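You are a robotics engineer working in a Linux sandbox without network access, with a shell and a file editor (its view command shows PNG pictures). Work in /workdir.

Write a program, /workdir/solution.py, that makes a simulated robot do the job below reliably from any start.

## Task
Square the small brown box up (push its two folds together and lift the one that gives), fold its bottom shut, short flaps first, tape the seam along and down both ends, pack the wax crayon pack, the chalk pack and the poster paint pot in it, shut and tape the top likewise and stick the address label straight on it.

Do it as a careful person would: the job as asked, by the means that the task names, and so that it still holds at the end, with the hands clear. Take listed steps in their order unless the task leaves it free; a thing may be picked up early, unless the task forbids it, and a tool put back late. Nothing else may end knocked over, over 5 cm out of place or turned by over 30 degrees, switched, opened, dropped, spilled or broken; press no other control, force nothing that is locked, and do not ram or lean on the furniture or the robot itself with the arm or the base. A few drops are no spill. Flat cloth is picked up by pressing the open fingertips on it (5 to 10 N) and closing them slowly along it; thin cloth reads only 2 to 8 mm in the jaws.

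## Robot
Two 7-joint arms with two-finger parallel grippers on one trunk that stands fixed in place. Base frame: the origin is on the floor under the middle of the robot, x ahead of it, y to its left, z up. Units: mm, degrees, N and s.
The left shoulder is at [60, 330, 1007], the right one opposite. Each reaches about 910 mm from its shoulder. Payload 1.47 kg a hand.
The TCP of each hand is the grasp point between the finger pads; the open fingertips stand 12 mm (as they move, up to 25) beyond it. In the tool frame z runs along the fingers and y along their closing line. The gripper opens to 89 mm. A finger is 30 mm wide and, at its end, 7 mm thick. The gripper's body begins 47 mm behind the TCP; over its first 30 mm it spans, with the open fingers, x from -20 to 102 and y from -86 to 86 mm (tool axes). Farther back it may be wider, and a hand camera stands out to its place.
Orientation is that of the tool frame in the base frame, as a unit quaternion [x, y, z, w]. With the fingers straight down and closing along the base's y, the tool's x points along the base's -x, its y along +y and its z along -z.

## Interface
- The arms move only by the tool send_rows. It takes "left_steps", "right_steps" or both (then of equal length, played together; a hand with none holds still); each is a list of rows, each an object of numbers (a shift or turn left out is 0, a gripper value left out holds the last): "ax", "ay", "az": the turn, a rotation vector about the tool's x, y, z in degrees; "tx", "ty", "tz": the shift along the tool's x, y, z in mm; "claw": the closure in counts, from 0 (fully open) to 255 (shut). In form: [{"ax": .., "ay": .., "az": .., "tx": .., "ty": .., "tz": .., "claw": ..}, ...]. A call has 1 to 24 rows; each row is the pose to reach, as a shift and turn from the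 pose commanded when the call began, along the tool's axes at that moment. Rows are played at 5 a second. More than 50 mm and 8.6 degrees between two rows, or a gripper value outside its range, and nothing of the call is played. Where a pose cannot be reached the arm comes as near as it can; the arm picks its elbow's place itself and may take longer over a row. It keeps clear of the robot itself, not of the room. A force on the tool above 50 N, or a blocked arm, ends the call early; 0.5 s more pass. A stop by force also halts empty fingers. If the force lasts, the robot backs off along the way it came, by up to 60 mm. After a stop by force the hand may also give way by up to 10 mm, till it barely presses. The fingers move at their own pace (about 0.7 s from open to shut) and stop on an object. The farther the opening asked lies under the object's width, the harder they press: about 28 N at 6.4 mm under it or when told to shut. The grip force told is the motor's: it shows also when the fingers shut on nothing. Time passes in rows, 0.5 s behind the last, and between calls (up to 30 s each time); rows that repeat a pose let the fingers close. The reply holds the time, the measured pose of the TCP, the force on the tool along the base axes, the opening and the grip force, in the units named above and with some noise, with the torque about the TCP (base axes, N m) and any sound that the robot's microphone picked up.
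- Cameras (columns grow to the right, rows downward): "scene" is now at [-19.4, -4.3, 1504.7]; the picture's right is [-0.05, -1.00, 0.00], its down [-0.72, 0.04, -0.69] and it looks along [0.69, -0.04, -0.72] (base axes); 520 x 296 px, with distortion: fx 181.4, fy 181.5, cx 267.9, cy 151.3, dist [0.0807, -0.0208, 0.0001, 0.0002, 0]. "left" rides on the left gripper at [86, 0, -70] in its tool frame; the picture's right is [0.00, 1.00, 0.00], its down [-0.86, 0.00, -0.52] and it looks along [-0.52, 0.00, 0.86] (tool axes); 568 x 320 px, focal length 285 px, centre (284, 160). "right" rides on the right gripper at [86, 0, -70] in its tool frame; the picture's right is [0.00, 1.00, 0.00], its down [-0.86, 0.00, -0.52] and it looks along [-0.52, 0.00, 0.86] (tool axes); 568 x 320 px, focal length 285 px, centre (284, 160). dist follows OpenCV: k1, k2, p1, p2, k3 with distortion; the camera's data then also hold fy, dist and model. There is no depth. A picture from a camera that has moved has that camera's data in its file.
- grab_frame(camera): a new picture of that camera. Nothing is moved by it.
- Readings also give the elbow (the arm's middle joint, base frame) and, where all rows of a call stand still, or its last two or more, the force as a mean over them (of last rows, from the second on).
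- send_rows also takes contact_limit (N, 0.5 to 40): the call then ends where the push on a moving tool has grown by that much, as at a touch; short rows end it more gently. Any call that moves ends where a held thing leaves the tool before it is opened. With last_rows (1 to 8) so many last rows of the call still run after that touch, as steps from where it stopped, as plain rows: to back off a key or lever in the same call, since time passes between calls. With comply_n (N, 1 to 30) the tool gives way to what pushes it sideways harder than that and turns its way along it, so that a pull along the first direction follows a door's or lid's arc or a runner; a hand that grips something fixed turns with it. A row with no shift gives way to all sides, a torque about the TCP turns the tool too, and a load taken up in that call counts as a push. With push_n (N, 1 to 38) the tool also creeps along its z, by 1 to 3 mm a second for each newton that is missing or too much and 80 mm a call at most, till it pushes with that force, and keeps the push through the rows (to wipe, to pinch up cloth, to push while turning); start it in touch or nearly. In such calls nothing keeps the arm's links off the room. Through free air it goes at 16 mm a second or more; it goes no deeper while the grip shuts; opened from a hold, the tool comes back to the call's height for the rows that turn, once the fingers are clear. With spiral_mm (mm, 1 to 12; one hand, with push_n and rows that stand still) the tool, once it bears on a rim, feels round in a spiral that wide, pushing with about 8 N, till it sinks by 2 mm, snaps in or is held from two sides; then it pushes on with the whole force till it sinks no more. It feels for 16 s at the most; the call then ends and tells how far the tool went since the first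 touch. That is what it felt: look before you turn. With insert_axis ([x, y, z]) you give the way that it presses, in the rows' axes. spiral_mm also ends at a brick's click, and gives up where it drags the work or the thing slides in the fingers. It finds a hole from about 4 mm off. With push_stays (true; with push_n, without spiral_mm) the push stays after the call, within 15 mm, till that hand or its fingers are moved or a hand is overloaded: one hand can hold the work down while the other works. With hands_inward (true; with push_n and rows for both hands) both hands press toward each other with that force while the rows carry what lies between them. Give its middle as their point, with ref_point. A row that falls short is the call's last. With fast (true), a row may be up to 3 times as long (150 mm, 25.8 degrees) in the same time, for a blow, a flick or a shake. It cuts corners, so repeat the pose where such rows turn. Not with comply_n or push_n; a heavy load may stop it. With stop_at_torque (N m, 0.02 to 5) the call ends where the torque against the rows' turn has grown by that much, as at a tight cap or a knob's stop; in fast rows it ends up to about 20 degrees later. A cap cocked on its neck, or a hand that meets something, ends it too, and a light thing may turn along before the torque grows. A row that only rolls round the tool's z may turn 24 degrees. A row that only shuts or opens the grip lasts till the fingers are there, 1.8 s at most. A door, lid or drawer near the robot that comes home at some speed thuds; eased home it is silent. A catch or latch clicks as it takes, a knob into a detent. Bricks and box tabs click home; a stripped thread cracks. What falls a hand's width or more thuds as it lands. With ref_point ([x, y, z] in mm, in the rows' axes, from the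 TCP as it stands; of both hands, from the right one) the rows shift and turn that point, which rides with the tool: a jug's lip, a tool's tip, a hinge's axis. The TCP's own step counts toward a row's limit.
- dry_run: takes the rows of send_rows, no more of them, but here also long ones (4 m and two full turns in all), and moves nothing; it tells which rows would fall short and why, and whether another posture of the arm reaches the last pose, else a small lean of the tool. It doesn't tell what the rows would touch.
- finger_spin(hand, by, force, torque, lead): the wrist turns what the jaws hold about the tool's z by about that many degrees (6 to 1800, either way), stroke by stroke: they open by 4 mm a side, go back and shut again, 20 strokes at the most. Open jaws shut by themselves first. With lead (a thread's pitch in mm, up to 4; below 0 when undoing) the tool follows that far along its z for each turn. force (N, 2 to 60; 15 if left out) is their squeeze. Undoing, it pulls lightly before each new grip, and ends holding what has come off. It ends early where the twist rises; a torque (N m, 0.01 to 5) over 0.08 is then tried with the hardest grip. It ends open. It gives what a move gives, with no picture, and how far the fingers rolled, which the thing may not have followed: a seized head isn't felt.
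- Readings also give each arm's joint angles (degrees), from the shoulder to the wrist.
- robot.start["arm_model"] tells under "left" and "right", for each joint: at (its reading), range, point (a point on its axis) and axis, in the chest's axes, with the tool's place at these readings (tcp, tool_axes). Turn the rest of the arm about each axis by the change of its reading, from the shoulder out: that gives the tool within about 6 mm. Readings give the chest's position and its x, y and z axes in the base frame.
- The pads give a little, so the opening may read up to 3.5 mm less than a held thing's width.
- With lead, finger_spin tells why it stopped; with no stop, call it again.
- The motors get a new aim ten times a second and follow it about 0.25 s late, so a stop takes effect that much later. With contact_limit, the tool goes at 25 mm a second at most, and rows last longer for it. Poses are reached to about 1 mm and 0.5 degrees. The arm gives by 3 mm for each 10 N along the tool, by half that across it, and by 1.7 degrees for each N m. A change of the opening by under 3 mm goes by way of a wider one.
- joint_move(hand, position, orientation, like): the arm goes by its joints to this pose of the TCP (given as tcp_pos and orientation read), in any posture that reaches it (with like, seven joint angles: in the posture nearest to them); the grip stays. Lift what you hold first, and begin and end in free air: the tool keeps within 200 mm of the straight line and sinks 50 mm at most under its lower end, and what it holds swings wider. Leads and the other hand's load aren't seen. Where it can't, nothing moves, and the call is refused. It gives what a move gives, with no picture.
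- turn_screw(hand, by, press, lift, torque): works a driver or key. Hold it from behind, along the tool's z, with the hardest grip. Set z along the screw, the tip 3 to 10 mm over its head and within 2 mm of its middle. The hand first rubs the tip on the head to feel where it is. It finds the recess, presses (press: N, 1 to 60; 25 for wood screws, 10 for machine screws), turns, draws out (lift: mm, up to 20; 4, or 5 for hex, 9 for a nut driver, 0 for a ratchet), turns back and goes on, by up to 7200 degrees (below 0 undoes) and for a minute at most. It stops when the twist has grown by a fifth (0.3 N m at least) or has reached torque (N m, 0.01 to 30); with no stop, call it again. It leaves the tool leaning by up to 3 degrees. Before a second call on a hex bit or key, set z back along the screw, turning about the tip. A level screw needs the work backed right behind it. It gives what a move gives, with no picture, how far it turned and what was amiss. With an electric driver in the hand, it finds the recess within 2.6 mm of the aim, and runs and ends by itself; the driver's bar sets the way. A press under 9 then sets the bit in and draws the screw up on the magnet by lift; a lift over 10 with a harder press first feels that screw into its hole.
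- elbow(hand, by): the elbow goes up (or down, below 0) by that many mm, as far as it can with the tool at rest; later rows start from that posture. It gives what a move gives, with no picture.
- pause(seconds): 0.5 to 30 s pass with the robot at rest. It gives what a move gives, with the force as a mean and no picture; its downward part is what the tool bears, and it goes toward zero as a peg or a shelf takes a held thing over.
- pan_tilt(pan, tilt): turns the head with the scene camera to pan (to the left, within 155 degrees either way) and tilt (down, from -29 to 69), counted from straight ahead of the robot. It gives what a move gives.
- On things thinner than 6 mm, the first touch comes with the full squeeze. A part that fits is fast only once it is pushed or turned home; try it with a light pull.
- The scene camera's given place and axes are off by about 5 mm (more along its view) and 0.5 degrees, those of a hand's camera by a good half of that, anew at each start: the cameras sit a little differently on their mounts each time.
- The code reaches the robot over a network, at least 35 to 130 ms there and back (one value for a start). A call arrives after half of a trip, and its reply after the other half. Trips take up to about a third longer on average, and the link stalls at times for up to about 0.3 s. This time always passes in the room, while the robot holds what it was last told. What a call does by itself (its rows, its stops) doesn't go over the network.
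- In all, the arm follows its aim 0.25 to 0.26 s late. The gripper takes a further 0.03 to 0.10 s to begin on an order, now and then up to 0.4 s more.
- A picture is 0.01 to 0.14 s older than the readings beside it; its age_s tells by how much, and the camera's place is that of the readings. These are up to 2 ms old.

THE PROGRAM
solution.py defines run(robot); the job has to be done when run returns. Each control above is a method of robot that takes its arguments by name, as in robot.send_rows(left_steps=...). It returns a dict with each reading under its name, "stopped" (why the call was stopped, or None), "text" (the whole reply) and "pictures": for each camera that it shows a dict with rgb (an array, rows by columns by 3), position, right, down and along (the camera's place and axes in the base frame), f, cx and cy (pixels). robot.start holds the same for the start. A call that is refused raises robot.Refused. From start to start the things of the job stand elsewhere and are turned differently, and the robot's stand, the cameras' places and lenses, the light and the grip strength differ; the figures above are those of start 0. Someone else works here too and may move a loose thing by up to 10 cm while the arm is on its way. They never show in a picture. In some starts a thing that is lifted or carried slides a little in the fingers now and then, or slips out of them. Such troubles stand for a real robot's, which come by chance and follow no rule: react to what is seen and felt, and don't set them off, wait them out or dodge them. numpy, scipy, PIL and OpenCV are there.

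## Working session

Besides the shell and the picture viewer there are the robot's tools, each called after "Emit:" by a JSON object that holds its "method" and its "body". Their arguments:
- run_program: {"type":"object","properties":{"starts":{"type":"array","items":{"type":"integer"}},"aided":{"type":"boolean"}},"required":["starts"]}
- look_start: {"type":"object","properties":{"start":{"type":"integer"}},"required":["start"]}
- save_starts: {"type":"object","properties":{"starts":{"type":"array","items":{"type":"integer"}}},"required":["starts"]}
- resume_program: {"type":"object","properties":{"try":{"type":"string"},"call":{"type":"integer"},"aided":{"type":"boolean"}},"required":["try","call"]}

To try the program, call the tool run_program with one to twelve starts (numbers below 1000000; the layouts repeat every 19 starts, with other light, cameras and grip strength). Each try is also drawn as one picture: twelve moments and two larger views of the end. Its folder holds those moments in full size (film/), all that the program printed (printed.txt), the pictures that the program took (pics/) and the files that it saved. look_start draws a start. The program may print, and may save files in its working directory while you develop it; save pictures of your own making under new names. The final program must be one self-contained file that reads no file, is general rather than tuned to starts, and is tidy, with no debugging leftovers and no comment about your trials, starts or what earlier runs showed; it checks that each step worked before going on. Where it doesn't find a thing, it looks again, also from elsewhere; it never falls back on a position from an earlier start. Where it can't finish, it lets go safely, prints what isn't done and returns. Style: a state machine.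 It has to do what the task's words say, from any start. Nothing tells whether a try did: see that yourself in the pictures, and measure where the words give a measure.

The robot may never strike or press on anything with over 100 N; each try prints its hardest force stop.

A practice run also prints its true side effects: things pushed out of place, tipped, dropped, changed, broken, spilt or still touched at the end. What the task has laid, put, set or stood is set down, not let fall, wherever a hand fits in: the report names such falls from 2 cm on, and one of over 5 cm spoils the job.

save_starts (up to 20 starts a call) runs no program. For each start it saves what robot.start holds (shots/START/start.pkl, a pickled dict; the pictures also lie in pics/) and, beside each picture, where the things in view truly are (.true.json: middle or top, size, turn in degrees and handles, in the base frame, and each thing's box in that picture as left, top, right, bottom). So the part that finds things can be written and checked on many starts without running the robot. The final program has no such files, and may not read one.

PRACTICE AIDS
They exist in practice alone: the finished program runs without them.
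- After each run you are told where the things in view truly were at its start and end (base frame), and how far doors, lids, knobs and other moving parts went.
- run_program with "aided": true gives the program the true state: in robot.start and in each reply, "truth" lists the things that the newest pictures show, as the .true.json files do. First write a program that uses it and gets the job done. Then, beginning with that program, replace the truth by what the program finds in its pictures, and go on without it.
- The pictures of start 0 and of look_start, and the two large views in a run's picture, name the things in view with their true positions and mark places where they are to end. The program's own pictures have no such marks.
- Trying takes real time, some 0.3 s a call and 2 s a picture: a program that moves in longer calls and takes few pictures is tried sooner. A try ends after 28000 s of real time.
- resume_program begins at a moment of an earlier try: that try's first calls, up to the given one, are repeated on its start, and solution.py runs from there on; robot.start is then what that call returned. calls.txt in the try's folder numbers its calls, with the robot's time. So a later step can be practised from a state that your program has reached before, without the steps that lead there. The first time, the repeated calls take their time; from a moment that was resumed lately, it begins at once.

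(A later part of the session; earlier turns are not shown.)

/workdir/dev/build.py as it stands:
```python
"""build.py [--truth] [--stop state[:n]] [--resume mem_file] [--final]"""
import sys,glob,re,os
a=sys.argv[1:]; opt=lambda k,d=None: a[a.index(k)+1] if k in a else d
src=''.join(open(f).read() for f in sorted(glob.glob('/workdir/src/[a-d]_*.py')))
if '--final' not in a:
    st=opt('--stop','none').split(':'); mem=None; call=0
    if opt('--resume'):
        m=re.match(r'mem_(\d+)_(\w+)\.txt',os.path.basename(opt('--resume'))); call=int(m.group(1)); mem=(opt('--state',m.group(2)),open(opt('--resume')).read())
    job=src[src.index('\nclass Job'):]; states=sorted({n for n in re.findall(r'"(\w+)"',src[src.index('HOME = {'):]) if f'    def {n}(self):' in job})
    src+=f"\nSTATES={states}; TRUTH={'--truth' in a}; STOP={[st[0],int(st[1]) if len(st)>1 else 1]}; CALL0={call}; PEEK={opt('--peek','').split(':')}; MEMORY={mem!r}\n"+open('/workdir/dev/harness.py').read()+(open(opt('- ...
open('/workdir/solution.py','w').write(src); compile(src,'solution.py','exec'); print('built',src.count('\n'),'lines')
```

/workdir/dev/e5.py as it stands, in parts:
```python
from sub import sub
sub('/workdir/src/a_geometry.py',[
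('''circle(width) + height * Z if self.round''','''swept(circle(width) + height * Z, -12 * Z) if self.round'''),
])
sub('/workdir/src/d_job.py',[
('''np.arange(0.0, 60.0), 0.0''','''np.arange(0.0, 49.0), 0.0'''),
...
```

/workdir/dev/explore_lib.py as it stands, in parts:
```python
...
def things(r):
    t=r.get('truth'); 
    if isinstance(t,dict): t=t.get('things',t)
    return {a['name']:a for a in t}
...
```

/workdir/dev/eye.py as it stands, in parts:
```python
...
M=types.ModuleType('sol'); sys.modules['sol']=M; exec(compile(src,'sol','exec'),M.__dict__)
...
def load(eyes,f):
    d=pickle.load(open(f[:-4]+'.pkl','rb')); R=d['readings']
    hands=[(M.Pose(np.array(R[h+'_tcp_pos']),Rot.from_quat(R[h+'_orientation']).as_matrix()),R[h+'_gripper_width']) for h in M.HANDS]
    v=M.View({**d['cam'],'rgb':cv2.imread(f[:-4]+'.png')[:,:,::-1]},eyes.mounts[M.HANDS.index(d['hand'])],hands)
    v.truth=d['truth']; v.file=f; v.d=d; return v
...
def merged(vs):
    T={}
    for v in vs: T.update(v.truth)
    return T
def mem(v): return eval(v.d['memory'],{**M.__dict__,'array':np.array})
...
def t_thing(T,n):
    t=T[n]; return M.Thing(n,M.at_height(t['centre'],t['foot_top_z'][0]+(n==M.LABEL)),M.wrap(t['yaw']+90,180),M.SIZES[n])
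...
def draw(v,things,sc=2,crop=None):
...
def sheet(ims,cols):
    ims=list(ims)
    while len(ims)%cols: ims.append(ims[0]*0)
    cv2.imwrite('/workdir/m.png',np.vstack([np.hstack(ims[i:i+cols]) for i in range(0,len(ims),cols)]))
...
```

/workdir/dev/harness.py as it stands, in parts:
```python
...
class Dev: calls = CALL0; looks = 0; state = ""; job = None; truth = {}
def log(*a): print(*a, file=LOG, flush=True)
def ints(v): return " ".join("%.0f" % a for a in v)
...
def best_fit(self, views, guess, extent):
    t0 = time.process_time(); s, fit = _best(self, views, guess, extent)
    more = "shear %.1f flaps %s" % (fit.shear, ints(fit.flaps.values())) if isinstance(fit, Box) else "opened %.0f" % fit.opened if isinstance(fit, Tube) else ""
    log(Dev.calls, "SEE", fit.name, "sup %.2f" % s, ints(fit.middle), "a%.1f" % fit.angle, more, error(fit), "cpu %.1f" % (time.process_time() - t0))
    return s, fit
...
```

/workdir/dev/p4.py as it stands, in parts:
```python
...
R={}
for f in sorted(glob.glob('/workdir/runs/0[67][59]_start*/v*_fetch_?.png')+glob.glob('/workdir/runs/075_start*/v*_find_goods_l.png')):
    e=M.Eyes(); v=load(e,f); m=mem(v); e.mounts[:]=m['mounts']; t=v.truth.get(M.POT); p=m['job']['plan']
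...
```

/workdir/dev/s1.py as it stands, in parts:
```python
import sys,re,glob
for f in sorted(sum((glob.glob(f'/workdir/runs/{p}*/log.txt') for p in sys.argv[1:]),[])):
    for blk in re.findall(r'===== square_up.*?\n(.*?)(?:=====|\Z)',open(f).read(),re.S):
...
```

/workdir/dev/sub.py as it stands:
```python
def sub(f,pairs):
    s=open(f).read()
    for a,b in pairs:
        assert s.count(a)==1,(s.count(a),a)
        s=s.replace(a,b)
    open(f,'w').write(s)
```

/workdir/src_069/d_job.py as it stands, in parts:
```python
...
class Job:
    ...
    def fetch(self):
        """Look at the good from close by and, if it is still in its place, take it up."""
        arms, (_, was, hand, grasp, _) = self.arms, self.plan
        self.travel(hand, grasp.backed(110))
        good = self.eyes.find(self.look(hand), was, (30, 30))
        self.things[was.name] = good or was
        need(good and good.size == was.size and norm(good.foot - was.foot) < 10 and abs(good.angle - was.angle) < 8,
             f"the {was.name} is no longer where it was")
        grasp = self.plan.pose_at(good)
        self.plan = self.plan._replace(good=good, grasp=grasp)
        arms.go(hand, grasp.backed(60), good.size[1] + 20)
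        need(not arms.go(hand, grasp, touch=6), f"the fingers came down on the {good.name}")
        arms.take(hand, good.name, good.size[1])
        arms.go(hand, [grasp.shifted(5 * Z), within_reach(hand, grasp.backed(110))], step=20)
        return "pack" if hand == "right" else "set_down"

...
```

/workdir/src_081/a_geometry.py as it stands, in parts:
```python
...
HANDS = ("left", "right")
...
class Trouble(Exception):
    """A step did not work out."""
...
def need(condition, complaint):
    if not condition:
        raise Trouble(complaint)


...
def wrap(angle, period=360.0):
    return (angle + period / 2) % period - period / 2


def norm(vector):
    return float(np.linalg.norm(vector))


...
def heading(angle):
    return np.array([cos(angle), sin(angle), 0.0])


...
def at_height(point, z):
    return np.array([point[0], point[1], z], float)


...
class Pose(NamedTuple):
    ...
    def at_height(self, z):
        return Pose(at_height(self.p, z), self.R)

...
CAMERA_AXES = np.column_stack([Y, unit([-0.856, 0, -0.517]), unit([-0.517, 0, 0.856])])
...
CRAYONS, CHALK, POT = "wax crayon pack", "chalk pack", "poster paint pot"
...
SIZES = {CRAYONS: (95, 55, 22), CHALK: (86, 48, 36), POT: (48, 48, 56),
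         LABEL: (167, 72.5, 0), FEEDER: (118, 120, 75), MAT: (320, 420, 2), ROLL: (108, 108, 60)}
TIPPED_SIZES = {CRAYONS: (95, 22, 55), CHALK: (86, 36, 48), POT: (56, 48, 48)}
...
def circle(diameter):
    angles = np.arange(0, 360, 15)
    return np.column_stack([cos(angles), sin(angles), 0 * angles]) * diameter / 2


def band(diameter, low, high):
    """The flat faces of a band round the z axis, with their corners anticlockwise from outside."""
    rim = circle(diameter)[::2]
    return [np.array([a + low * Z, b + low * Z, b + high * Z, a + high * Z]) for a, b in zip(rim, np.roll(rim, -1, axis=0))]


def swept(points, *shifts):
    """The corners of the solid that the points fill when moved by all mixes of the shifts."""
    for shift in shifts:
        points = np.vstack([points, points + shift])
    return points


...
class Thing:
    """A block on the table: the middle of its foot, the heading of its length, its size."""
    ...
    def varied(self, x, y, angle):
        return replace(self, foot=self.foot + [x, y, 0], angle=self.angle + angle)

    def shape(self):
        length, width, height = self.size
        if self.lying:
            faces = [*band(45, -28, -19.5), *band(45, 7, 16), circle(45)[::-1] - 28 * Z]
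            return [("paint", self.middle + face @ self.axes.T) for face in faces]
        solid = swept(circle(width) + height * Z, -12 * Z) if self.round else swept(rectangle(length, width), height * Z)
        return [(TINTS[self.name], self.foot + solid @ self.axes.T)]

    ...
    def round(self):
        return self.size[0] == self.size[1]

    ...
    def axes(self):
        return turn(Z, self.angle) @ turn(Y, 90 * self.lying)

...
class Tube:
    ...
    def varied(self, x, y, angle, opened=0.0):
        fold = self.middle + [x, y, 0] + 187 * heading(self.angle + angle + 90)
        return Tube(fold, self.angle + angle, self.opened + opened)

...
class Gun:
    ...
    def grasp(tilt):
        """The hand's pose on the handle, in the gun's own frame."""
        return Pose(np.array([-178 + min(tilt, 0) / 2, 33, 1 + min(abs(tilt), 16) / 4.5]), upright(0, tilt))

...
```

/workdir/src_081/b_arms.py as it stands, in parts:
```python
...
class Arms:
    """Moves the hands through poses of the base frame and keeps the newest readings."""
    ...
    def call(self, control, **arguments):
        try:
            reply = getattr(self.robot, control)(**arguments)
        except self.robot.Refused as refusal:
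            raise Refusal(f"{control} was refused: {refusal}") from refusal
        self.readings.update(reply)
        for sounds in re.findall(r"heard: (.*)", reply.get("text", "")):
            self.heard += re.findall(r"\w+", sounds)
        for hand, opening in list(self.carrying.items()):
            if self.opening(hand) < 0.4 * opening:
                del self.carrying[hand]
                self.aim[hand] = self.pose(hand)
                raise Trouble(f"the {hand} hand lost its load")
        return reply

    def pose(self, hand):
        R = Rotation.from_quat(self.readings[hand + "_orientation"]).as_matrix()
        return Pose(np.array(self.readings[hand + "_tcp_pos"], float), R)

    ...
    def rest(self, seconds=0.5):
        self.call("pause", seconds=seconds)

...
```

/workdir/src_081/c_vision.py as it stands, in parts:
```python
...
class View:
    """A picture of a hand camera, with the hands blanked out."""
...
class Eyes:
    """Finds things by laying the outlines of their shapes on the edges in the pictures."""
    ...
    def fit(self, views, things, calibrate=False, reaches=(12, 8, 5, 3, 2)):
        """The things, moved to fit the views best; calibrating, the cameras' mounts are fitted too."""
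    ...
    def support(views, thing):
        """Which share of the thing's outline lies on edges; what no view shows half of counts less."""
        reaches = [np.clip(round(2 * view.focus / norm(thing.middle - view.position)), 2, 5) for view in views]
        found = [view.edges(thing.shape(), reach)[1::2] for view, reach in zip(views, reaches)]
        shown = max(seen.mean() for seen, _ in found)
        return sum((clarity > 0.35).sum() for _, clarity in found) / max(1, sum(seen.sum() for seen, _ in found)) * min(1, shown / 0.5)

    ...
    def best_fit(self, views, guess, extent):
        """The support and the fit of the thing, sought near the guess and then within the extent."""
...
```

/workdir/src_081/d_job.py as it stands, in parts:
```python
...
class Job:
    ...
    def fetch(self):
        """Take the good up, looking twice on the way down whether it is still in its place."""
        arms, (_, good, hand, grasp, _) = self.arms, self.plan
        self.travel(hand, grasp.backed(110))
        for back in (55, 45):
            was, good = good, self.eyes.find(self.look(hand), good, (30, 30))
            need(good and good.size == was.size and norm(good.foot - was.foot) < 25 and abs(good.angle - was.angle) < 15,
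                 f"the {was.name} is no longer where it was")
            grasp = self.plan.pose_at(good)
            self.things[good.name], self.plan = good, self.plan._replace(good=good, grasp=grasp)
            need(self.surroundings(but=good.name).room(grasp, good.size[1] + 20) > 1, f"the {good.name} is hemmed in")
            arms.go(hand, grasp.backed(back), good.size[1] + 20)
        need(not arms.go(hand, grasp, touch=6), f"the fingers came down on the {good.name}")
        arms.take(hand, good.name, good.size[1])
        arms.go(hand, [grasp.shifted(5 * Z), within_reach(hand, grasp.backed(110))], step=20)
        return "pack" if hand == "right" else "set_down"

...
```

View /workdir/m.png

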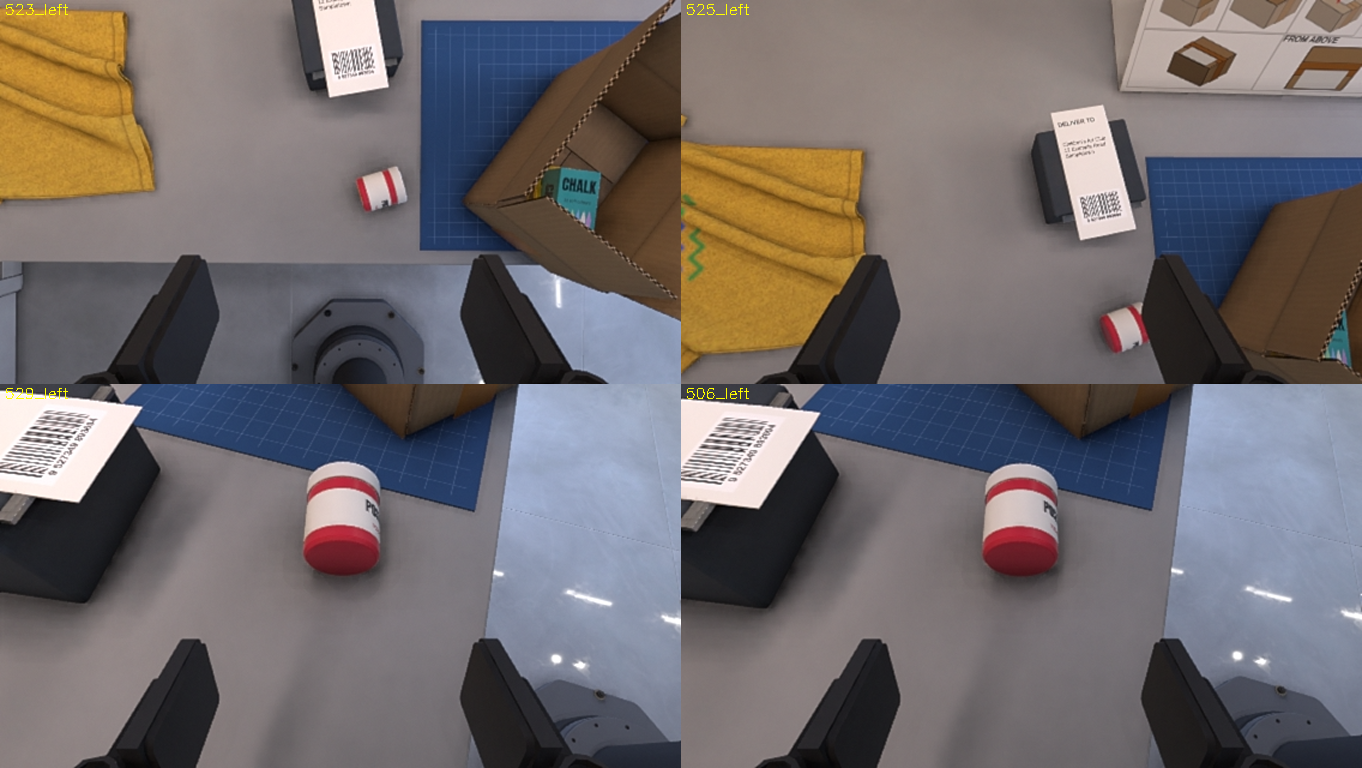

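```bash
cd /workdir && cat >> dev/eye.py <<'EOF'
import json
def pic(eyes,f,opening=89):
    c=json.load(open(f[:-4]+'.json')); hand=f[:-4].split('_')[-1]
    R=np.column_stack([c[k] for k in('right','down','along')])@M.CAMERA_AXES.T
    v=M.View({**c,'rgb':cv2.imread(f)[:,:,::-1]},eyes.mounts[M.HANDS.index(hand)],[(M.Pose(np.array(c['position'])-R@M.CAMERA_PLACE,R),opening)]); v.file=f; return v
EOF
cat > /tmp/p1.py <<'EOF'
import sys; sys.path.insert(0,'dev')
from eye import *
e=M.Eyes(); P='runs/081_start195/pics/'
near,far,close=[pic(e,P+n+'_left.png') for n in('523','525','529')]
g=M.Thing(M.POT,np.array([602,7,730.]),0,M.TIPPED_SIZES[M.POT])
s,f=e.best_fit([near,far],g,M.GOODS_EXTENT); print(s,f)
s2,f2=e.best_fit([close],f,(30,30)); print(s2,f2)
s3,f3=e.best_fit([close],M.replace(f,size=M.SIZES[M.POT]),(30,30)); print(s3,f3)
sheet([draw(near,[f],4,True),draw(close,[f2],3,True),draw(close,[f3],3,True)],3)
EOF
dev/py /tmp/p1.py
```

```text
0.8518518518518519 Thing(name='poster paint pot', foot=array([595.2,  21.1, 730. ]), angle=np.float64(107.17639857471315), size=(56, 48, 48))
0.8292682926829268 Thing(name='poster paint pot', foot=array([601.2,  10.2, 730. ]), angle=np.float64(287.2142779029713), size=(56, 48, 48))
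0.6739130434782609 Thing(name='poster paint pot', foot=array([600.8,  15.9, 730. ]), angle=np.float64(85.34746209783496), size=(48, 48, 56))
```

View /workdir/m.png

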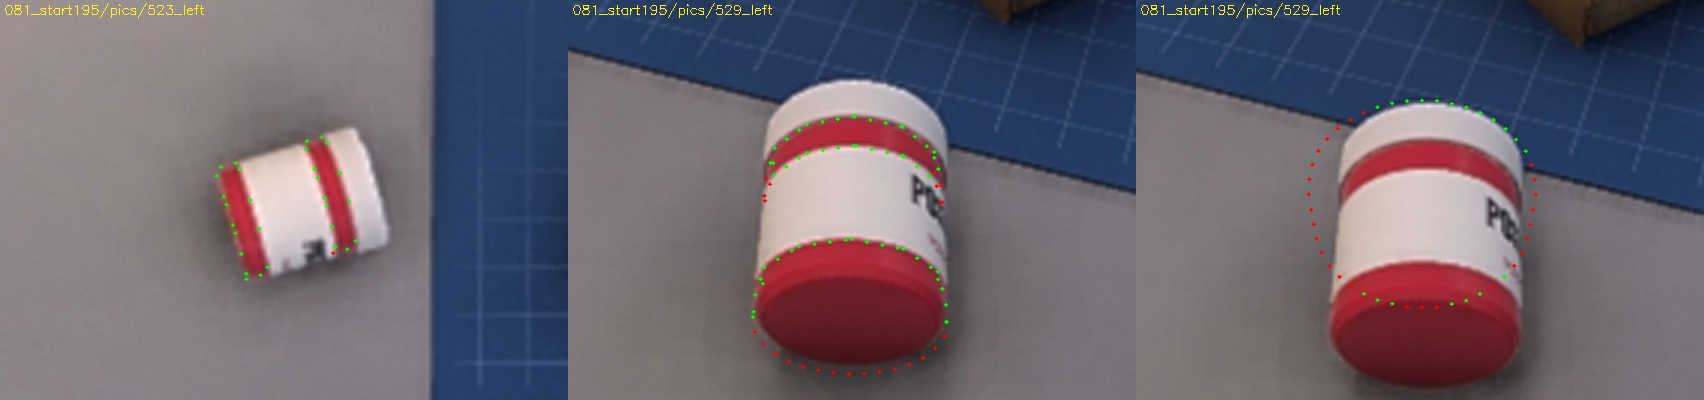

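```bash
cd /workdir && cat > /tmp/p2.py <<'EOF'
import sys; sys.path.insert(0,'dev')
from eye import *
import collections
c=collections.defaultdict(list)
for f in sorted(glob.glob('runs/0[67]*/v*_f[ie]*_?.pkl')):
    t=pickle.load(open(f,'rb'))['truth'].get(M.POT)
    if t and t['tilt']>45 and t['centre'][2]<757: c[f.split('/')[1]].append(f.split('/')[2][1:4]); last=t
for k,v in c.items(): print(k,v)
print(last)
EOF
dev/py /tmp/p2.py; ls dev
```

```text
069_start110 ['346', '347', '356', '362', '363', '367', '368', '369', '378', '384', '385', '389', '390', '391', '400', '406', '407', '412', '413', '414', '422', '424', '430', '431', '433', '434', '442', '448', '449', '451', '452', '460', '466', '467', '469', '470', '478', '484', '485', '487', '488', '496', '502', '503', '505', '506']
072_start110 ['356', '362', '363', '365', '379', '385', '386', '388', '392', '394', '395', '396', '405', '411', '412', '414', '418', '420', '421', '422', '431', '437', '438', '440', '444', '446', '447', '448', '457', '463', '464', '466']
073_start110 ['392', '394', '410', '416', '417', '419', '424', '426']
074_start110 ['379', '385', '386', '388', '393', '395', '411', '417', '418', '420', '424', '426']
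{'name': 'poster paint pot', 'centre': [555.0, 21.0, 755.0], 'size': [48.0, 48.0, 56.0], 'yaw': 58.0, 'tilt': 88, 'foot_top_z': [722.0, 789.0]}
build.py
cache.py
e1.py
e10.py
e11.py
e12.py
e13.py
e14.py
e15.py
e16.py
e17.py
e18.py
e19.py
e2.py
e20.py
e21.py
e22.py
e23.py
e24.py
e25.py
e3.py
e4.py
e5.py
e6.py
e7.py
e8.py
e9.py
explore_lib.py
eye.py
f.sh
f1.py
f2.py
f3.py
f4.py
f5.py
fitctl.py
g.py
hand.py
harness.py
ikscan.py
k1.py
k2.py
kin.py
lg.sh
load.py
mk.sh
mock.py
mont.py
mv.sh
p1.py
p2.py
p3.py
p4.py
p5.py
py
s1.py
scan.py
sm.sh
solution_081.py
sub.py
t1.py
t2.py
t3.py
t4.py
t5.py
tab.py
tp.py
vis.py
x1.py
x2.py
x3.py
x4.py
x5.py
```

```bash
cd /workdir && cat > /tmp/e.py <<'EOF'
import sys; sys.path.insert(0,'dev')
from sub import sub
sub('src/a_geometry.py',[
('''            faces = [*band(45, -28, -19.5), *band(45, 7, 16), circle(45)[::-1] - 28 * Z]
            return [("paint", self.middle + face @ self.axes.T) for face in faces]
''','''            body = np.vstack([circle(45) - 19.5 * Z, swept(circle(48) + 16 * Z, 11 * Z)])
            faces = [*band(45, -26.5, -19.5), *band(45, 7, 16), circle(42)[::-1] - 28 * Z]
            parts = [("white", body)] + [("paint", face) for face in faces]
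            return [(tint, self.middle + part @ self.axes.T) for tint, part in parts]
'''),
])
EOF
dev/py /tmp/e.py; cat > dev/p6.py <<'EOF'
import sys; sys.path.insert(0,'dev')
from eye import *
ims=[]
def test(name,vs,c,e):
    g=M.Thing(M.POT,M.at_height(c,730),0,M.TIPPED_SIZES[M.POT]); o=[]
    for a,d in ((0,(0,0)),(90,(10,10)),(180,(-10,10)),(270,(80,-60))):
        t=time.process_time(); s,f=e.best_fit(vs,g.varied(*d,a),M.GOODS_EXTENT); o.append(f"{s:.2f} {M.wrap(f.angle):.0f} {np.round(f.foot-c)[:2]}")
    fl=e.fit(vs,[f.varied(*(-12*M.heading(f.angle))[:2],180)])[0]
    su=e.best_fit(vs,M.replace(g,size=M.SIZES[M.POT]),(40,40))[0]
    print(name,*o,'flipped %.2f upright %.2f'%(e.support(vs,fl),su),'cpu %.1f'%(time.process_time()-t),sep=' | '); ims.append(draw(vs[0],[f],4,True))
e=M.Eyes(); P='runs/081_start195/pics/'
for ns in (('523','525'),('529',)): test('195',[pic(e,P+n+'_left.png') for n in ns],np.array([602,7,754.]),e)
for run,sets in (('069_start110',[('363',),('431',)]),('072_start110',[('363','365'),('392',),('394',),('464','466')]),('074_start110',[('386','388'),('393',),('395',),('418','420'),('424',),('426',)])):
    for ns in sets:
        e=M.Eyes(); vs=[load(e,glob.glob(f'runs/{run}/v{n}_*.png')[0]) for n in ns]; e.mounts[:]=mem(vs[0])['mounts']
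        test(run[:3]+' '+ns[0],vs,np.array(merged(vs)[M.POT]['centre']),e)
sheet([cv2.resize(i,None,fx=.5,fy=.5,interpolation=cv2.INTER_AREA) for i in ims],5)
EOF
dev/py dev/p6.py
```

```text
195 | 0.84 -74 [-3.  3.] | 0.84 -74 [-3.  3.] | 0.84 -74 [-3.  3.] | 0.83 -74 [-3.  3.] | flipped 0.70 upright 0.58 | cpu 3.3
195 | 0.70 -73 [-1.  3.] | 0.70 -73 [-1.  3.] | 0.70 -73 [-1.  3.] | 0.70 -73 [-1.  3.] | flipped 0.57 upright 0.61 | cpu 2.2
069 363 | 0.87 58 [-1.  1.] | 0.87 58 [-1.  1.] | 0.87 58 [-0.  1.] | 0.87 58 [-0.  1.] | flipped 0.74 upright 0.81 | cpu 1.9
069 431 | 0.87 58 [-0.  1.] | 0.86 58 [-0.  1.] | 0.87 58 [-0.  1.] | 0.87 58 [-0.  1.] | flipped 0.74 upright 0.81 | cpu 1.8
072 363 | 0.81 56 [0. 1.] | 0.84 58 [-0.  2.] | 0.84 58 [-0.  2.] | 0.84 58 [-0.  2.] | flipped 0.66 upright 0.69 | cpu 3.1
072 392 | 0.89 60 [-1. -0.] | 0.89 60 [-1. -0.] | 0.89 60 [-1. -0.] | 0.89 60 [-1. -0.] | flipped 0.57 upright 0.51 | cpu 2.3
072 394 | 0.81 61 [-2. -1.] | 0.80 60 [-2. -1.] | 0.80 60 [-2. -1.] | 0.80 60 [-2. -1.] | flipped 0.48 upright 0.34 | cpu 3.9
072 464 | 0.82 60 [0. 2.] | 0.84 61 [-0.  2.] | 0.84 61 [-0.  2.] | 0.85 61 [-0.  2.] | flipped 0.62 upright 0.70 | cpu 3.5
074 386 | 0.81 59 [0. 2.] | 0.81 60 [0. 2.] | 0.81 60 [0. 2.] | 0.82 60 [0. 2.] | flipped 0.66 upright 0.74 | cpu 3.3
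074 393 | 0.74 60 [-0.  1.] | 0.74 60 [-0.  1.] | 0.74 60 [-0.  1.] | 0.74 60 [-0.  1.] | flipped 0.72 upright 0.53 | cpu 2.8
074 395 | 0.70 61 [-0.  2.] | 0.70 61 [-0.  2.] | 0.70 61 [-0.  2.] | 0.70 61 [-0.  2.] | flipped 0.52 upright 0.48 | cpu 5.4
074 418 | 0.96 151 [-1.  1.] | 0.97 151 [-0.  1.] | 0.97 151 [-0.  1.] | 0.97 151 [-0.  1.] | flipped 0.82 upright 0.61 | cpu 3.3
074 424 | 0.84 150 [ 3. -1.] | 0.84 149 [ 3. -1.] | 0.84 150 [ 3. -1.] | 0.83 149 [ 3. -1.] | flipped 0.65 upright 0.63 | cpu 2.3
074 426 | 0.86 150 [ 2. -1.] | 0.86 150 [ 2. -1.] | 0.86 150 [ 2. -1.] | 0.86 150 [ 2. -1.] | flipped 0.60 upright 0.68 | cpu 2.3
```

View /workdir/m.png

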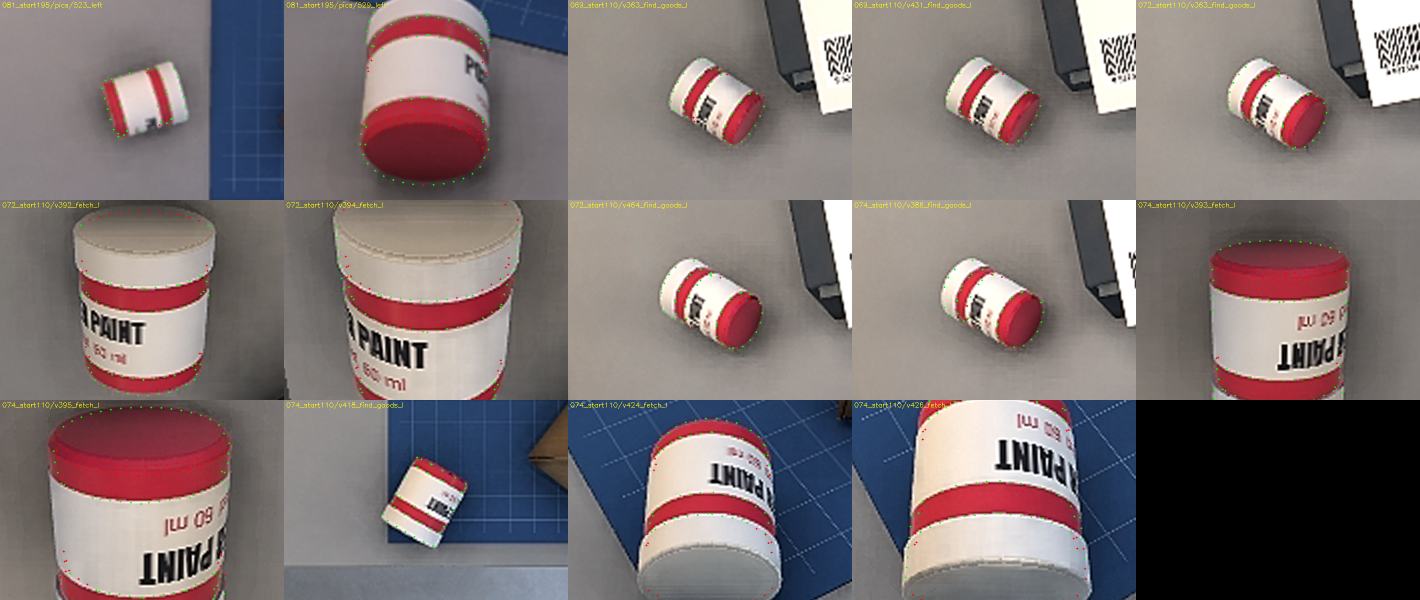

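```bash
cd /workdir && cat > /tmp/e.py <<'EOF'
import sys; sys.path.insert(0,'dev')
from sub import sub
sub('src/a_geometry.py',[
('''            body = np.vstack([circle(45) - 19.5 * Z, swept(circle(48) + 16 * Z, 11 * Z)])
''',''),
('''[("white", body)]''','''[("white", swept(circle(47) + 16 * Z, 11 * Z))]'''),
])
EOF
dev/py /tmp/e.py; dev/py dev/p6.py | awk -F'|' '{print $1 $2 $3 $5 $6 $7}'
```

```text
195  0.78 -73 [-3.  3.]  0.80 -74 [-3.  3.]  0.81 -74 [-3.  3.]  flipped 0.68 upright 0.58  cpu 3.4
195  0.68 -73 [-1.  3.]  0.68 -73 [-1.  3.]  0.68 -73 [-1.  3.]  flipped 0.58 upright 0.61  cpu 2.3
069 363  0.86 58 [-0.  1.]  0.84 58 [-1.  1.]  0.86 57 [-0.  1.]  flipped 0.74 upright 0.81  cpu 2.0
069 431  0.85 58 [-0.  1.]  0.85 57 [-0.  1.]  0.85 58 [-0.  1.]  flipped 0.74 upright 0.81  cpu 2.1
072 363  0.78 57 [0. 1.]  0.80 58 [-1.  2.]  0.81 58 [-1.  2.]  flipped 0.65 upright 0.69  cpu 3.3
072 392  0.88 60 [-1. -0.]  0.88 60 [-1. -0.]  0.88 60 [-1. -0.]  flipped 0.54 upright 0.51  cpu 2.4
072 394  0.78 60 [-2. -1.]  0.78 60 [-2. -1.]  0.79 60 [-2. -1.]  flipped 0.48 upright 0.34  cpu 3.3
072 464  0.82 60 [0. 2.]  0.84 61 [-0.  2.]  0.84 61 [-0.  2.]  flipped 0.62 upright 0.70  cpu 3.2
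074 386  0.81 60 [0. 2.]  0.80 60 [0. 2.]  0.81 61 [-0.  2.]  flipped 0.62 upright 0.74  cpu 3.5
074 393  0.71 -120 [ -6. -10.]  0.70 -120 [ -6. -10.]  0.68 60 [-0.  1.]  flipped 0.72 upright 0.53  cpu 2.8
074 395  0.64 61 [-0.  2.]  0.63 61 [-0.  2.]  0.63 61 [-0.  2.]  flipped 0.55 upright 0.48  cpu 5.5
074 418  0.95 151 [-0.  1.]  0.95 151 [-0.  1.]  0.95 151 [-0.  1.]  flipped 0.78 upright 0.61  cpu 3.2
074 424  0.84 149 [ 3. -1.]  0.84 150 [ 3. -1.]  0.84 150 [ 3. -1.]  flipped 0.65 upright 0.63  cpu 2.1
074 426  0.84 150 [ 2. -1.]  0.84 150 [ 2. -1.]  0.84 150 [ 2. -1.]  flipped 0.57 upright 0.68  cpu 2.4
```

```bash
cd /workdir && sed -i 's/\*band(45, -26.5, -19.5), \*band(45, 7, 16), circle(42)\[::-1\] - 28 \* Z/*band(44, -27.5, -19.5), *band(45, 7, 16), circle(44)[::-1] - 27.5 * Z/' src/a_geometry.py; dev/py dev/p6.py | awk -F'|' '{print $1 $2 $3 $5 $6 $7}'
```

```text
195  0.85 -73 [-3.  3.]  0.85 -73 [-3.  3.]  0.86 -73 [-3.  3.]  flipped 0.69 upright 0.58  cpu 3.1
195  0.89 -73 [-1.  3.]  0.89 -73 [-1.  3.]  0.89 -73 [-1.  3.]  flipped 0.57 upright 0.61  cpu 2.0
069 363  0.90 58 [-0.  1.]  0.89 58 [-1.  1.]  0.90 58 [-0.  1.]  flipped 0.76 upright 0.81  cpu 1.8
069 431  0.81 50 [ 3. -0.]  0.87 58 [-0.  1.]  0.89 57 [-0.  1.]  flipped 0.75 upright 0.81  cpu 1.8
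072 363  0.88 58 [-0.  2.]  0.88 59 [-1.  2.]  0.89 59 [-0.  2.]  flipped 0.71 upright 0.69  cpu 3.3
072 392  0.87 59 [-2. -0.]  0.89 59 [-1. -0.]  0.88 59 [-1. -1.]  flipped 0.52 upright 0.51  cpu 2.1
072 394  0.78 61 [-2. -1.]  0.77 61 [-2. -1.]  0.77 61 [-2. -1.]  flipped 0.43 upright 0.34  cpu 2.9
072 464  0.90 60 [0. 2.]  0.90 61 [-0.  2.]  0.90 61 [-0.  2.]  flipped 0.69 upright 0.70  cpu 3.1
074 386  0.87 60 [0. 2.]  0.88 61 [0. 2.]  0.88 61 [0. 2.]  flipped 0.64 upright 0.74  cpu 3.0
074 393  0.86 61 [-0.  1.]  0.84 61 [-1.  1.]  0.86 61 [-0.  1.]  flipped 0.75 upright 0.53  cpu 2.5
074 395  0.84 61 [-0.  2.]  0.81 63 [0. 2.]  0.84 61 [-0.  2.]  flipped 0.51 upright 0.48  cpu 5.1
074 418  0.95 151 [-0.  1.]  0.95 152 [-0.  1.]  0.95 152 [-0.  1.]  flipped 0.79 upright 0.61  cpu 3.3
074 424  0.81 150 [ 3. -1.]  0.81 150 [ 3. -1.]  0.80 150 [ 4. -1.]  flipped 0.68 upright 0.63  cpu 2.2
074 426  0.83 151 [ 2. -1.]  0.84 151 [ 2. -1.]  0.85 151 [ 2. -1.]  flipped 0.59 upright 0.68  cpu 2.3
```

View /workdir/m.png

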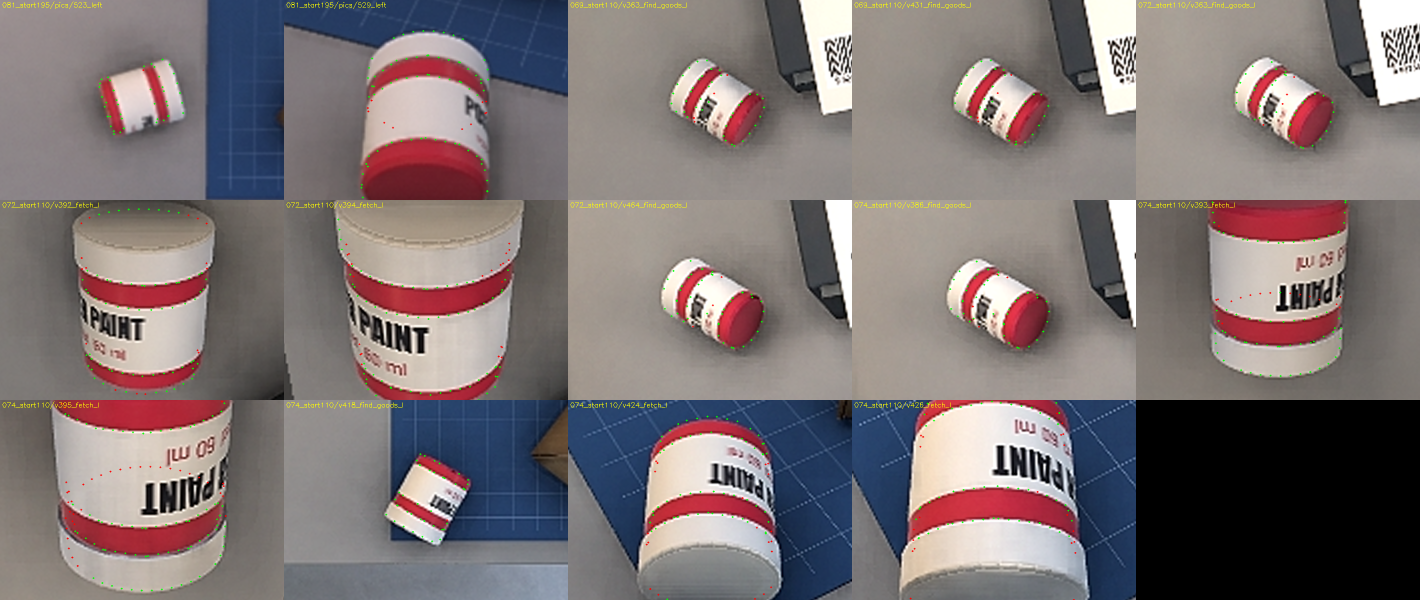

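```bash
cd /workdir && cat > /tmp/e.py <<'EOF'
import sys; sys.path.insert(0,'dev')
from sub import sub
sub('src/a_geometry.py',[
('''            faces = [*band(44''','''            body = np.vstack([circle(45) - 19.5 * Z, swept(circle(48) + 16 * Z, 12 * Z)])
            faces = [*band(44'''),
('''[("white", swept(circle(47) + 16 * Z, 11 * Z))]''','''[("white", body)]'''),
])
EOF
dev/py /tmp/e.py; dev/py dev/p6.py | awk -F'|' '{print $1 $2 $3 $5 $6 $7}'
```

```text
195  0.89 -74 [-4.  2.]  0.88 -74 [-4.  2.]  0.91 -74 [-4.  2.]  flipped 0.69 upright 0.58  cpu 3.2
195  0.91 -73 [-1.  3.]  0.91 -73 [-1.  3.]  0.91 -73 [-1.  3.]  flipped 0.57 upright 0.61  cpu 2.2
069 363  0.91 58 [-0.  1.]  0.91 58 [-1.  1.]  0.91 58 [-0.  1.]  flipped 0.76 upright 0.81  cpu 2.0
069 431  0.91 57 [-0.  1.]  0.88 58 [-0.  1.]  0.91 57 [-0.  1.]  flipped 0.76 upright 0.81  cpu 1.9
072 363  0.89 55 [1. 1.]  0.88 58 [-0.  1.]  0.89 58 [-0.  1.]  flipped 0.69 upright 0.69  cpu 3.0
072 392  0.88 60 [-1.  0.]  0.88 60 [-1. -0.]  0.88 60 [-1. -0.]  flipped 0.53 upright 0.51  cpu 2.2
072 394  0.76 60 [-1. -2.]  0.80 61 [-1. -2.]  0.77 60 [-1. -1.]  flipped 0.42 upright 0.34  cpu 3.1
072 464  0.89 60 [-0.  2.]  0.89 60 [-0.  2.]  0.89 60 [0. 2.]  flipped 0.68 upright 0.70  cpu 3.0
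074 386  0.88 60 [0. 2.]  0.88 60 [0. 2.]  0.89 61 [0. 2.]  flipped 0.67 upright 0.74  cpu 3.0
074 393  0.92 60 [-0.  1.]  0.92 60 [-0.  1.]  0.92 60 [-0.  1.]  flipped 0.74 upright 0.53  cpu 2.6
074 395  0.91 61 [0. 1.]  0.86 63 [1. 1.]  0.91 61 [0. 1.]  flipped 0.51 upright 0.48  cpu 4.9
074 418  0.96 151 [-0.  1.]  0.96 151 [-0.  1.]  0.96 151 [-0.  1.]  flipped 0.83 upright 0.61  cpu 3.0
074 424  0.83 150 [ 4. -1.]  0.83 150 [ 4. -1.]  0.84 149 [ 4. -1.]  flipped 0.69 upright 0.63  cpu 1.9
074 426  0.87 151 [ 2. -1.]  0.88 151 [ 2. -1.]  0.87 150 [ 2. -1.]  flipped 0.61 upright 0.68  cpu 2.1
```

```bash
cd /workdir && cat > /tmp/e.py <<'EOF'
import sys; sys.path.insert(0,'dev')
from sub import sub
sub('src/d_job.py',[
('''            need(good and good.size == was.size and norm(good.foot - was.foot) < 25 and abs(good.angle - was.angle) < 15,
''','''            self.things[was.name] = good or was
            need(good and good.size == was.size and norm(good.foot - was.foot) < 25 and abs(good.angle - was.angle) < 15,
'''),
('''            self.things[good.name], self.plan = good, self.plan._replace(good=good, grasp=grasp)
''','''            self.plan = self.plan._replace(good=good, grasp=grasp)
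'''),
])
EOF
dev/py /tmp/e.py; cat > dev/p7.py <<'EOF'
import sys; sys.path.insert(0,'dev')
from eye import *
for run in sorted(glob.glob('runs/076_*'))+sorted(glob.glob('runs/075_*'))[:4]:
    o=[]
    fs=sorted(glob.glob(run+'/v*_find_goods_l.png'))[:2]; sets=[fs]+[[f] for f in sorted(glob.glob(run+'/v*_fetch_?.png'))]
    for fs in sets:
        e=M.Eyes(); vs=[load(e,f) for f in fs]; m=mem(vs[0]); e.mounts[:]=m['mounts']; T=merged(vs)
        if M.POT not in T or T[M.POT]['tilt']>10 or (len(fs)==1 and m['job']['plan'].good.name!=M.POT) or T[M.POT]['centre'][2]>762: continue
        g=t_thing(T,M.POT); ex=M.GOODS_EXTENT if len(fs)>1 else (30,30)
        o.append('%.2f/%.2f'%(e.best_fit(vs,g,ex)[0],e.best_fit(vs,M.replace(g,size=M.TIPPED_SIZES[M.POT]),ex)[0]))
    print(run[-3:],*o)
EOF
dev/py dev/p7.py
```

```text
145 0.98/0.29 1.00/0.17 1.00/0.16 1.00/0.18 0.91/0.28
149 1.00/0.36 1.00/0.18 1.00/0.20 1.00/0.27 1.00/0.24
151 1.00/0.45 1.00/0.18 1.00/0.16 1.00/0.24 0.98/0.31
152 1.00/0.50 1.00/0.23 0.91/0.22 1.00/0.28 1.00/0.27
154 0.97/0.29 1.00/0.21 1.00/0.26 1.00/0.27 1.00/0.23
155 0.97/0.27 1.00/0.22 1.00/0.19 1.00/0.21 0.95/0.24
159 1.00/0.27 1.00/0.14 1.00/0.18 1.00/0.27 0.00/0.00 1.00/0.17 1.00/0.16 0.98/0.18 0.74/0.29
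160 1.00/0.42 1.00/0.22 0.98/0.21 1.00/0.24 1.00/0.32
133 0.98/0.45 1.00/0.21 0.87/0.22 1.00/0.28 1.00/0.24Traceback (most recent call last):
  File "/workdir/dev/p7.py", line 7, in <module>
    e=M.Eyes(); vs=[load(e,f) for f in fs]; m=mem(vs[0]); e.mounts[:]=m['mounts']; T=merged(vs)
                                                  ~~^^^
IndexError: list index out of range
```

```bash
cd /workdir && grep -H "RAISED the .* lost" runs/0[5-7]*/log.txt | sed -E 's/runs\///; s/\/log.txt//; s/RAISED the //; s/hand lost its load //; s/stopped in //; s/\(the readings.*//' | cut -c1-150; for r in $(grep -l "RAISED the .* lost" runs/0[5-7]*/log.txt); do awk -v r=$r '/^=====/{s=$2} /RAISED the .* lost/{printf "%s:%s ", substr(r,6,12), s}' $r; done
```

```text
069_start108:412 left t946.7 ['713 105 879', '622 -400 1126'] row 16 (left hand): the held thing left the tool; the commanded pose is now the measured
069_start110:267 left t616.6 ['643 19 873', '623 -402 1125'] row 23 (left hand): the held thing left the tool; the commanded pose is now the measured 
069_start110:345 left t756.4 ['710 245 897', '622 -400 1125'] row 7 (left hand): the held thing left the tool; the commanded pose is now the measured 
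076_start151:221 left t507.3 ['585 -0 990', '622 -400 1125'] row 14 (left hand): the held thing left the tool; the commanded pose is now the measured 
076_start151:252 right t551.1 ['589 418 1061', '653 15 873'] row 7 (right hand): the held thing left the tool; the commanded pose is now the measured 
069_start108:set_down 069_start110:set_down 069_start110:fetch 076_start151:set_down 076_start151:fetch 
```

```bash
cd /workdir && cat > dev/inj1.py <<'EOF'

import random
_send = Arms.send
class Inj: rng = None; left = {POT: 2, CHALK: 1, CRAYONS: 1}
def send(self, rows, control="send_rows", **options):
    if Inj.rng is None: Inj.rng = random.Random(int(self.robot.start["pictures"]["scene"]["rgb"].sum()) if "scene" in self.robot.start.get("pictures", {}) else CALL0)
    hand = next(iter(rows[0]))
    if control == "send_rows" and hand in self.carrying and Dev.state in ("fetch", "set_down", "pack") and not options.get("contact_limit"):
        good = Dev.job.plan.good; ks = [k for k in range(1, len(rows)) if rows[k][hand][0].p[2] > Dev.job.plan.grasp.p[2] + 55]
        if ks and Inj.left[good.name] and Inj.rng.random() < len(ks) * (0.03 if good.name == POT else 0.015):
            k = Inj.rng.choice(ks); Inj.left[good.name] -= 1
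            rows = rows[:k] + [{hand: (row[hand][0], good.size[1] + 10)} for row in (rows + rows[-1:] * 2)[k:k + 3]]
            rows += [{hand: (rows[-1][hand][0], 0)}] * 5
            log("EXP drop", good.name, hand, ints(rows[k][hand][0].p))
            while len(rows) > 24:
                _send(self, rows[:12]); self.aim[hand] = rows[11][hand][0]; rows = rows[12:]
            _send(self, rows); self.aim[hand] = self.pose(hand); self.rest()
            raise Trouble("injection failed")
    return _send(self, rows, control, **options)
Arms.send = send
EOF
dev/py dev/build.py --extra dev/inj1.py
```

```text
built 1961 lines
```

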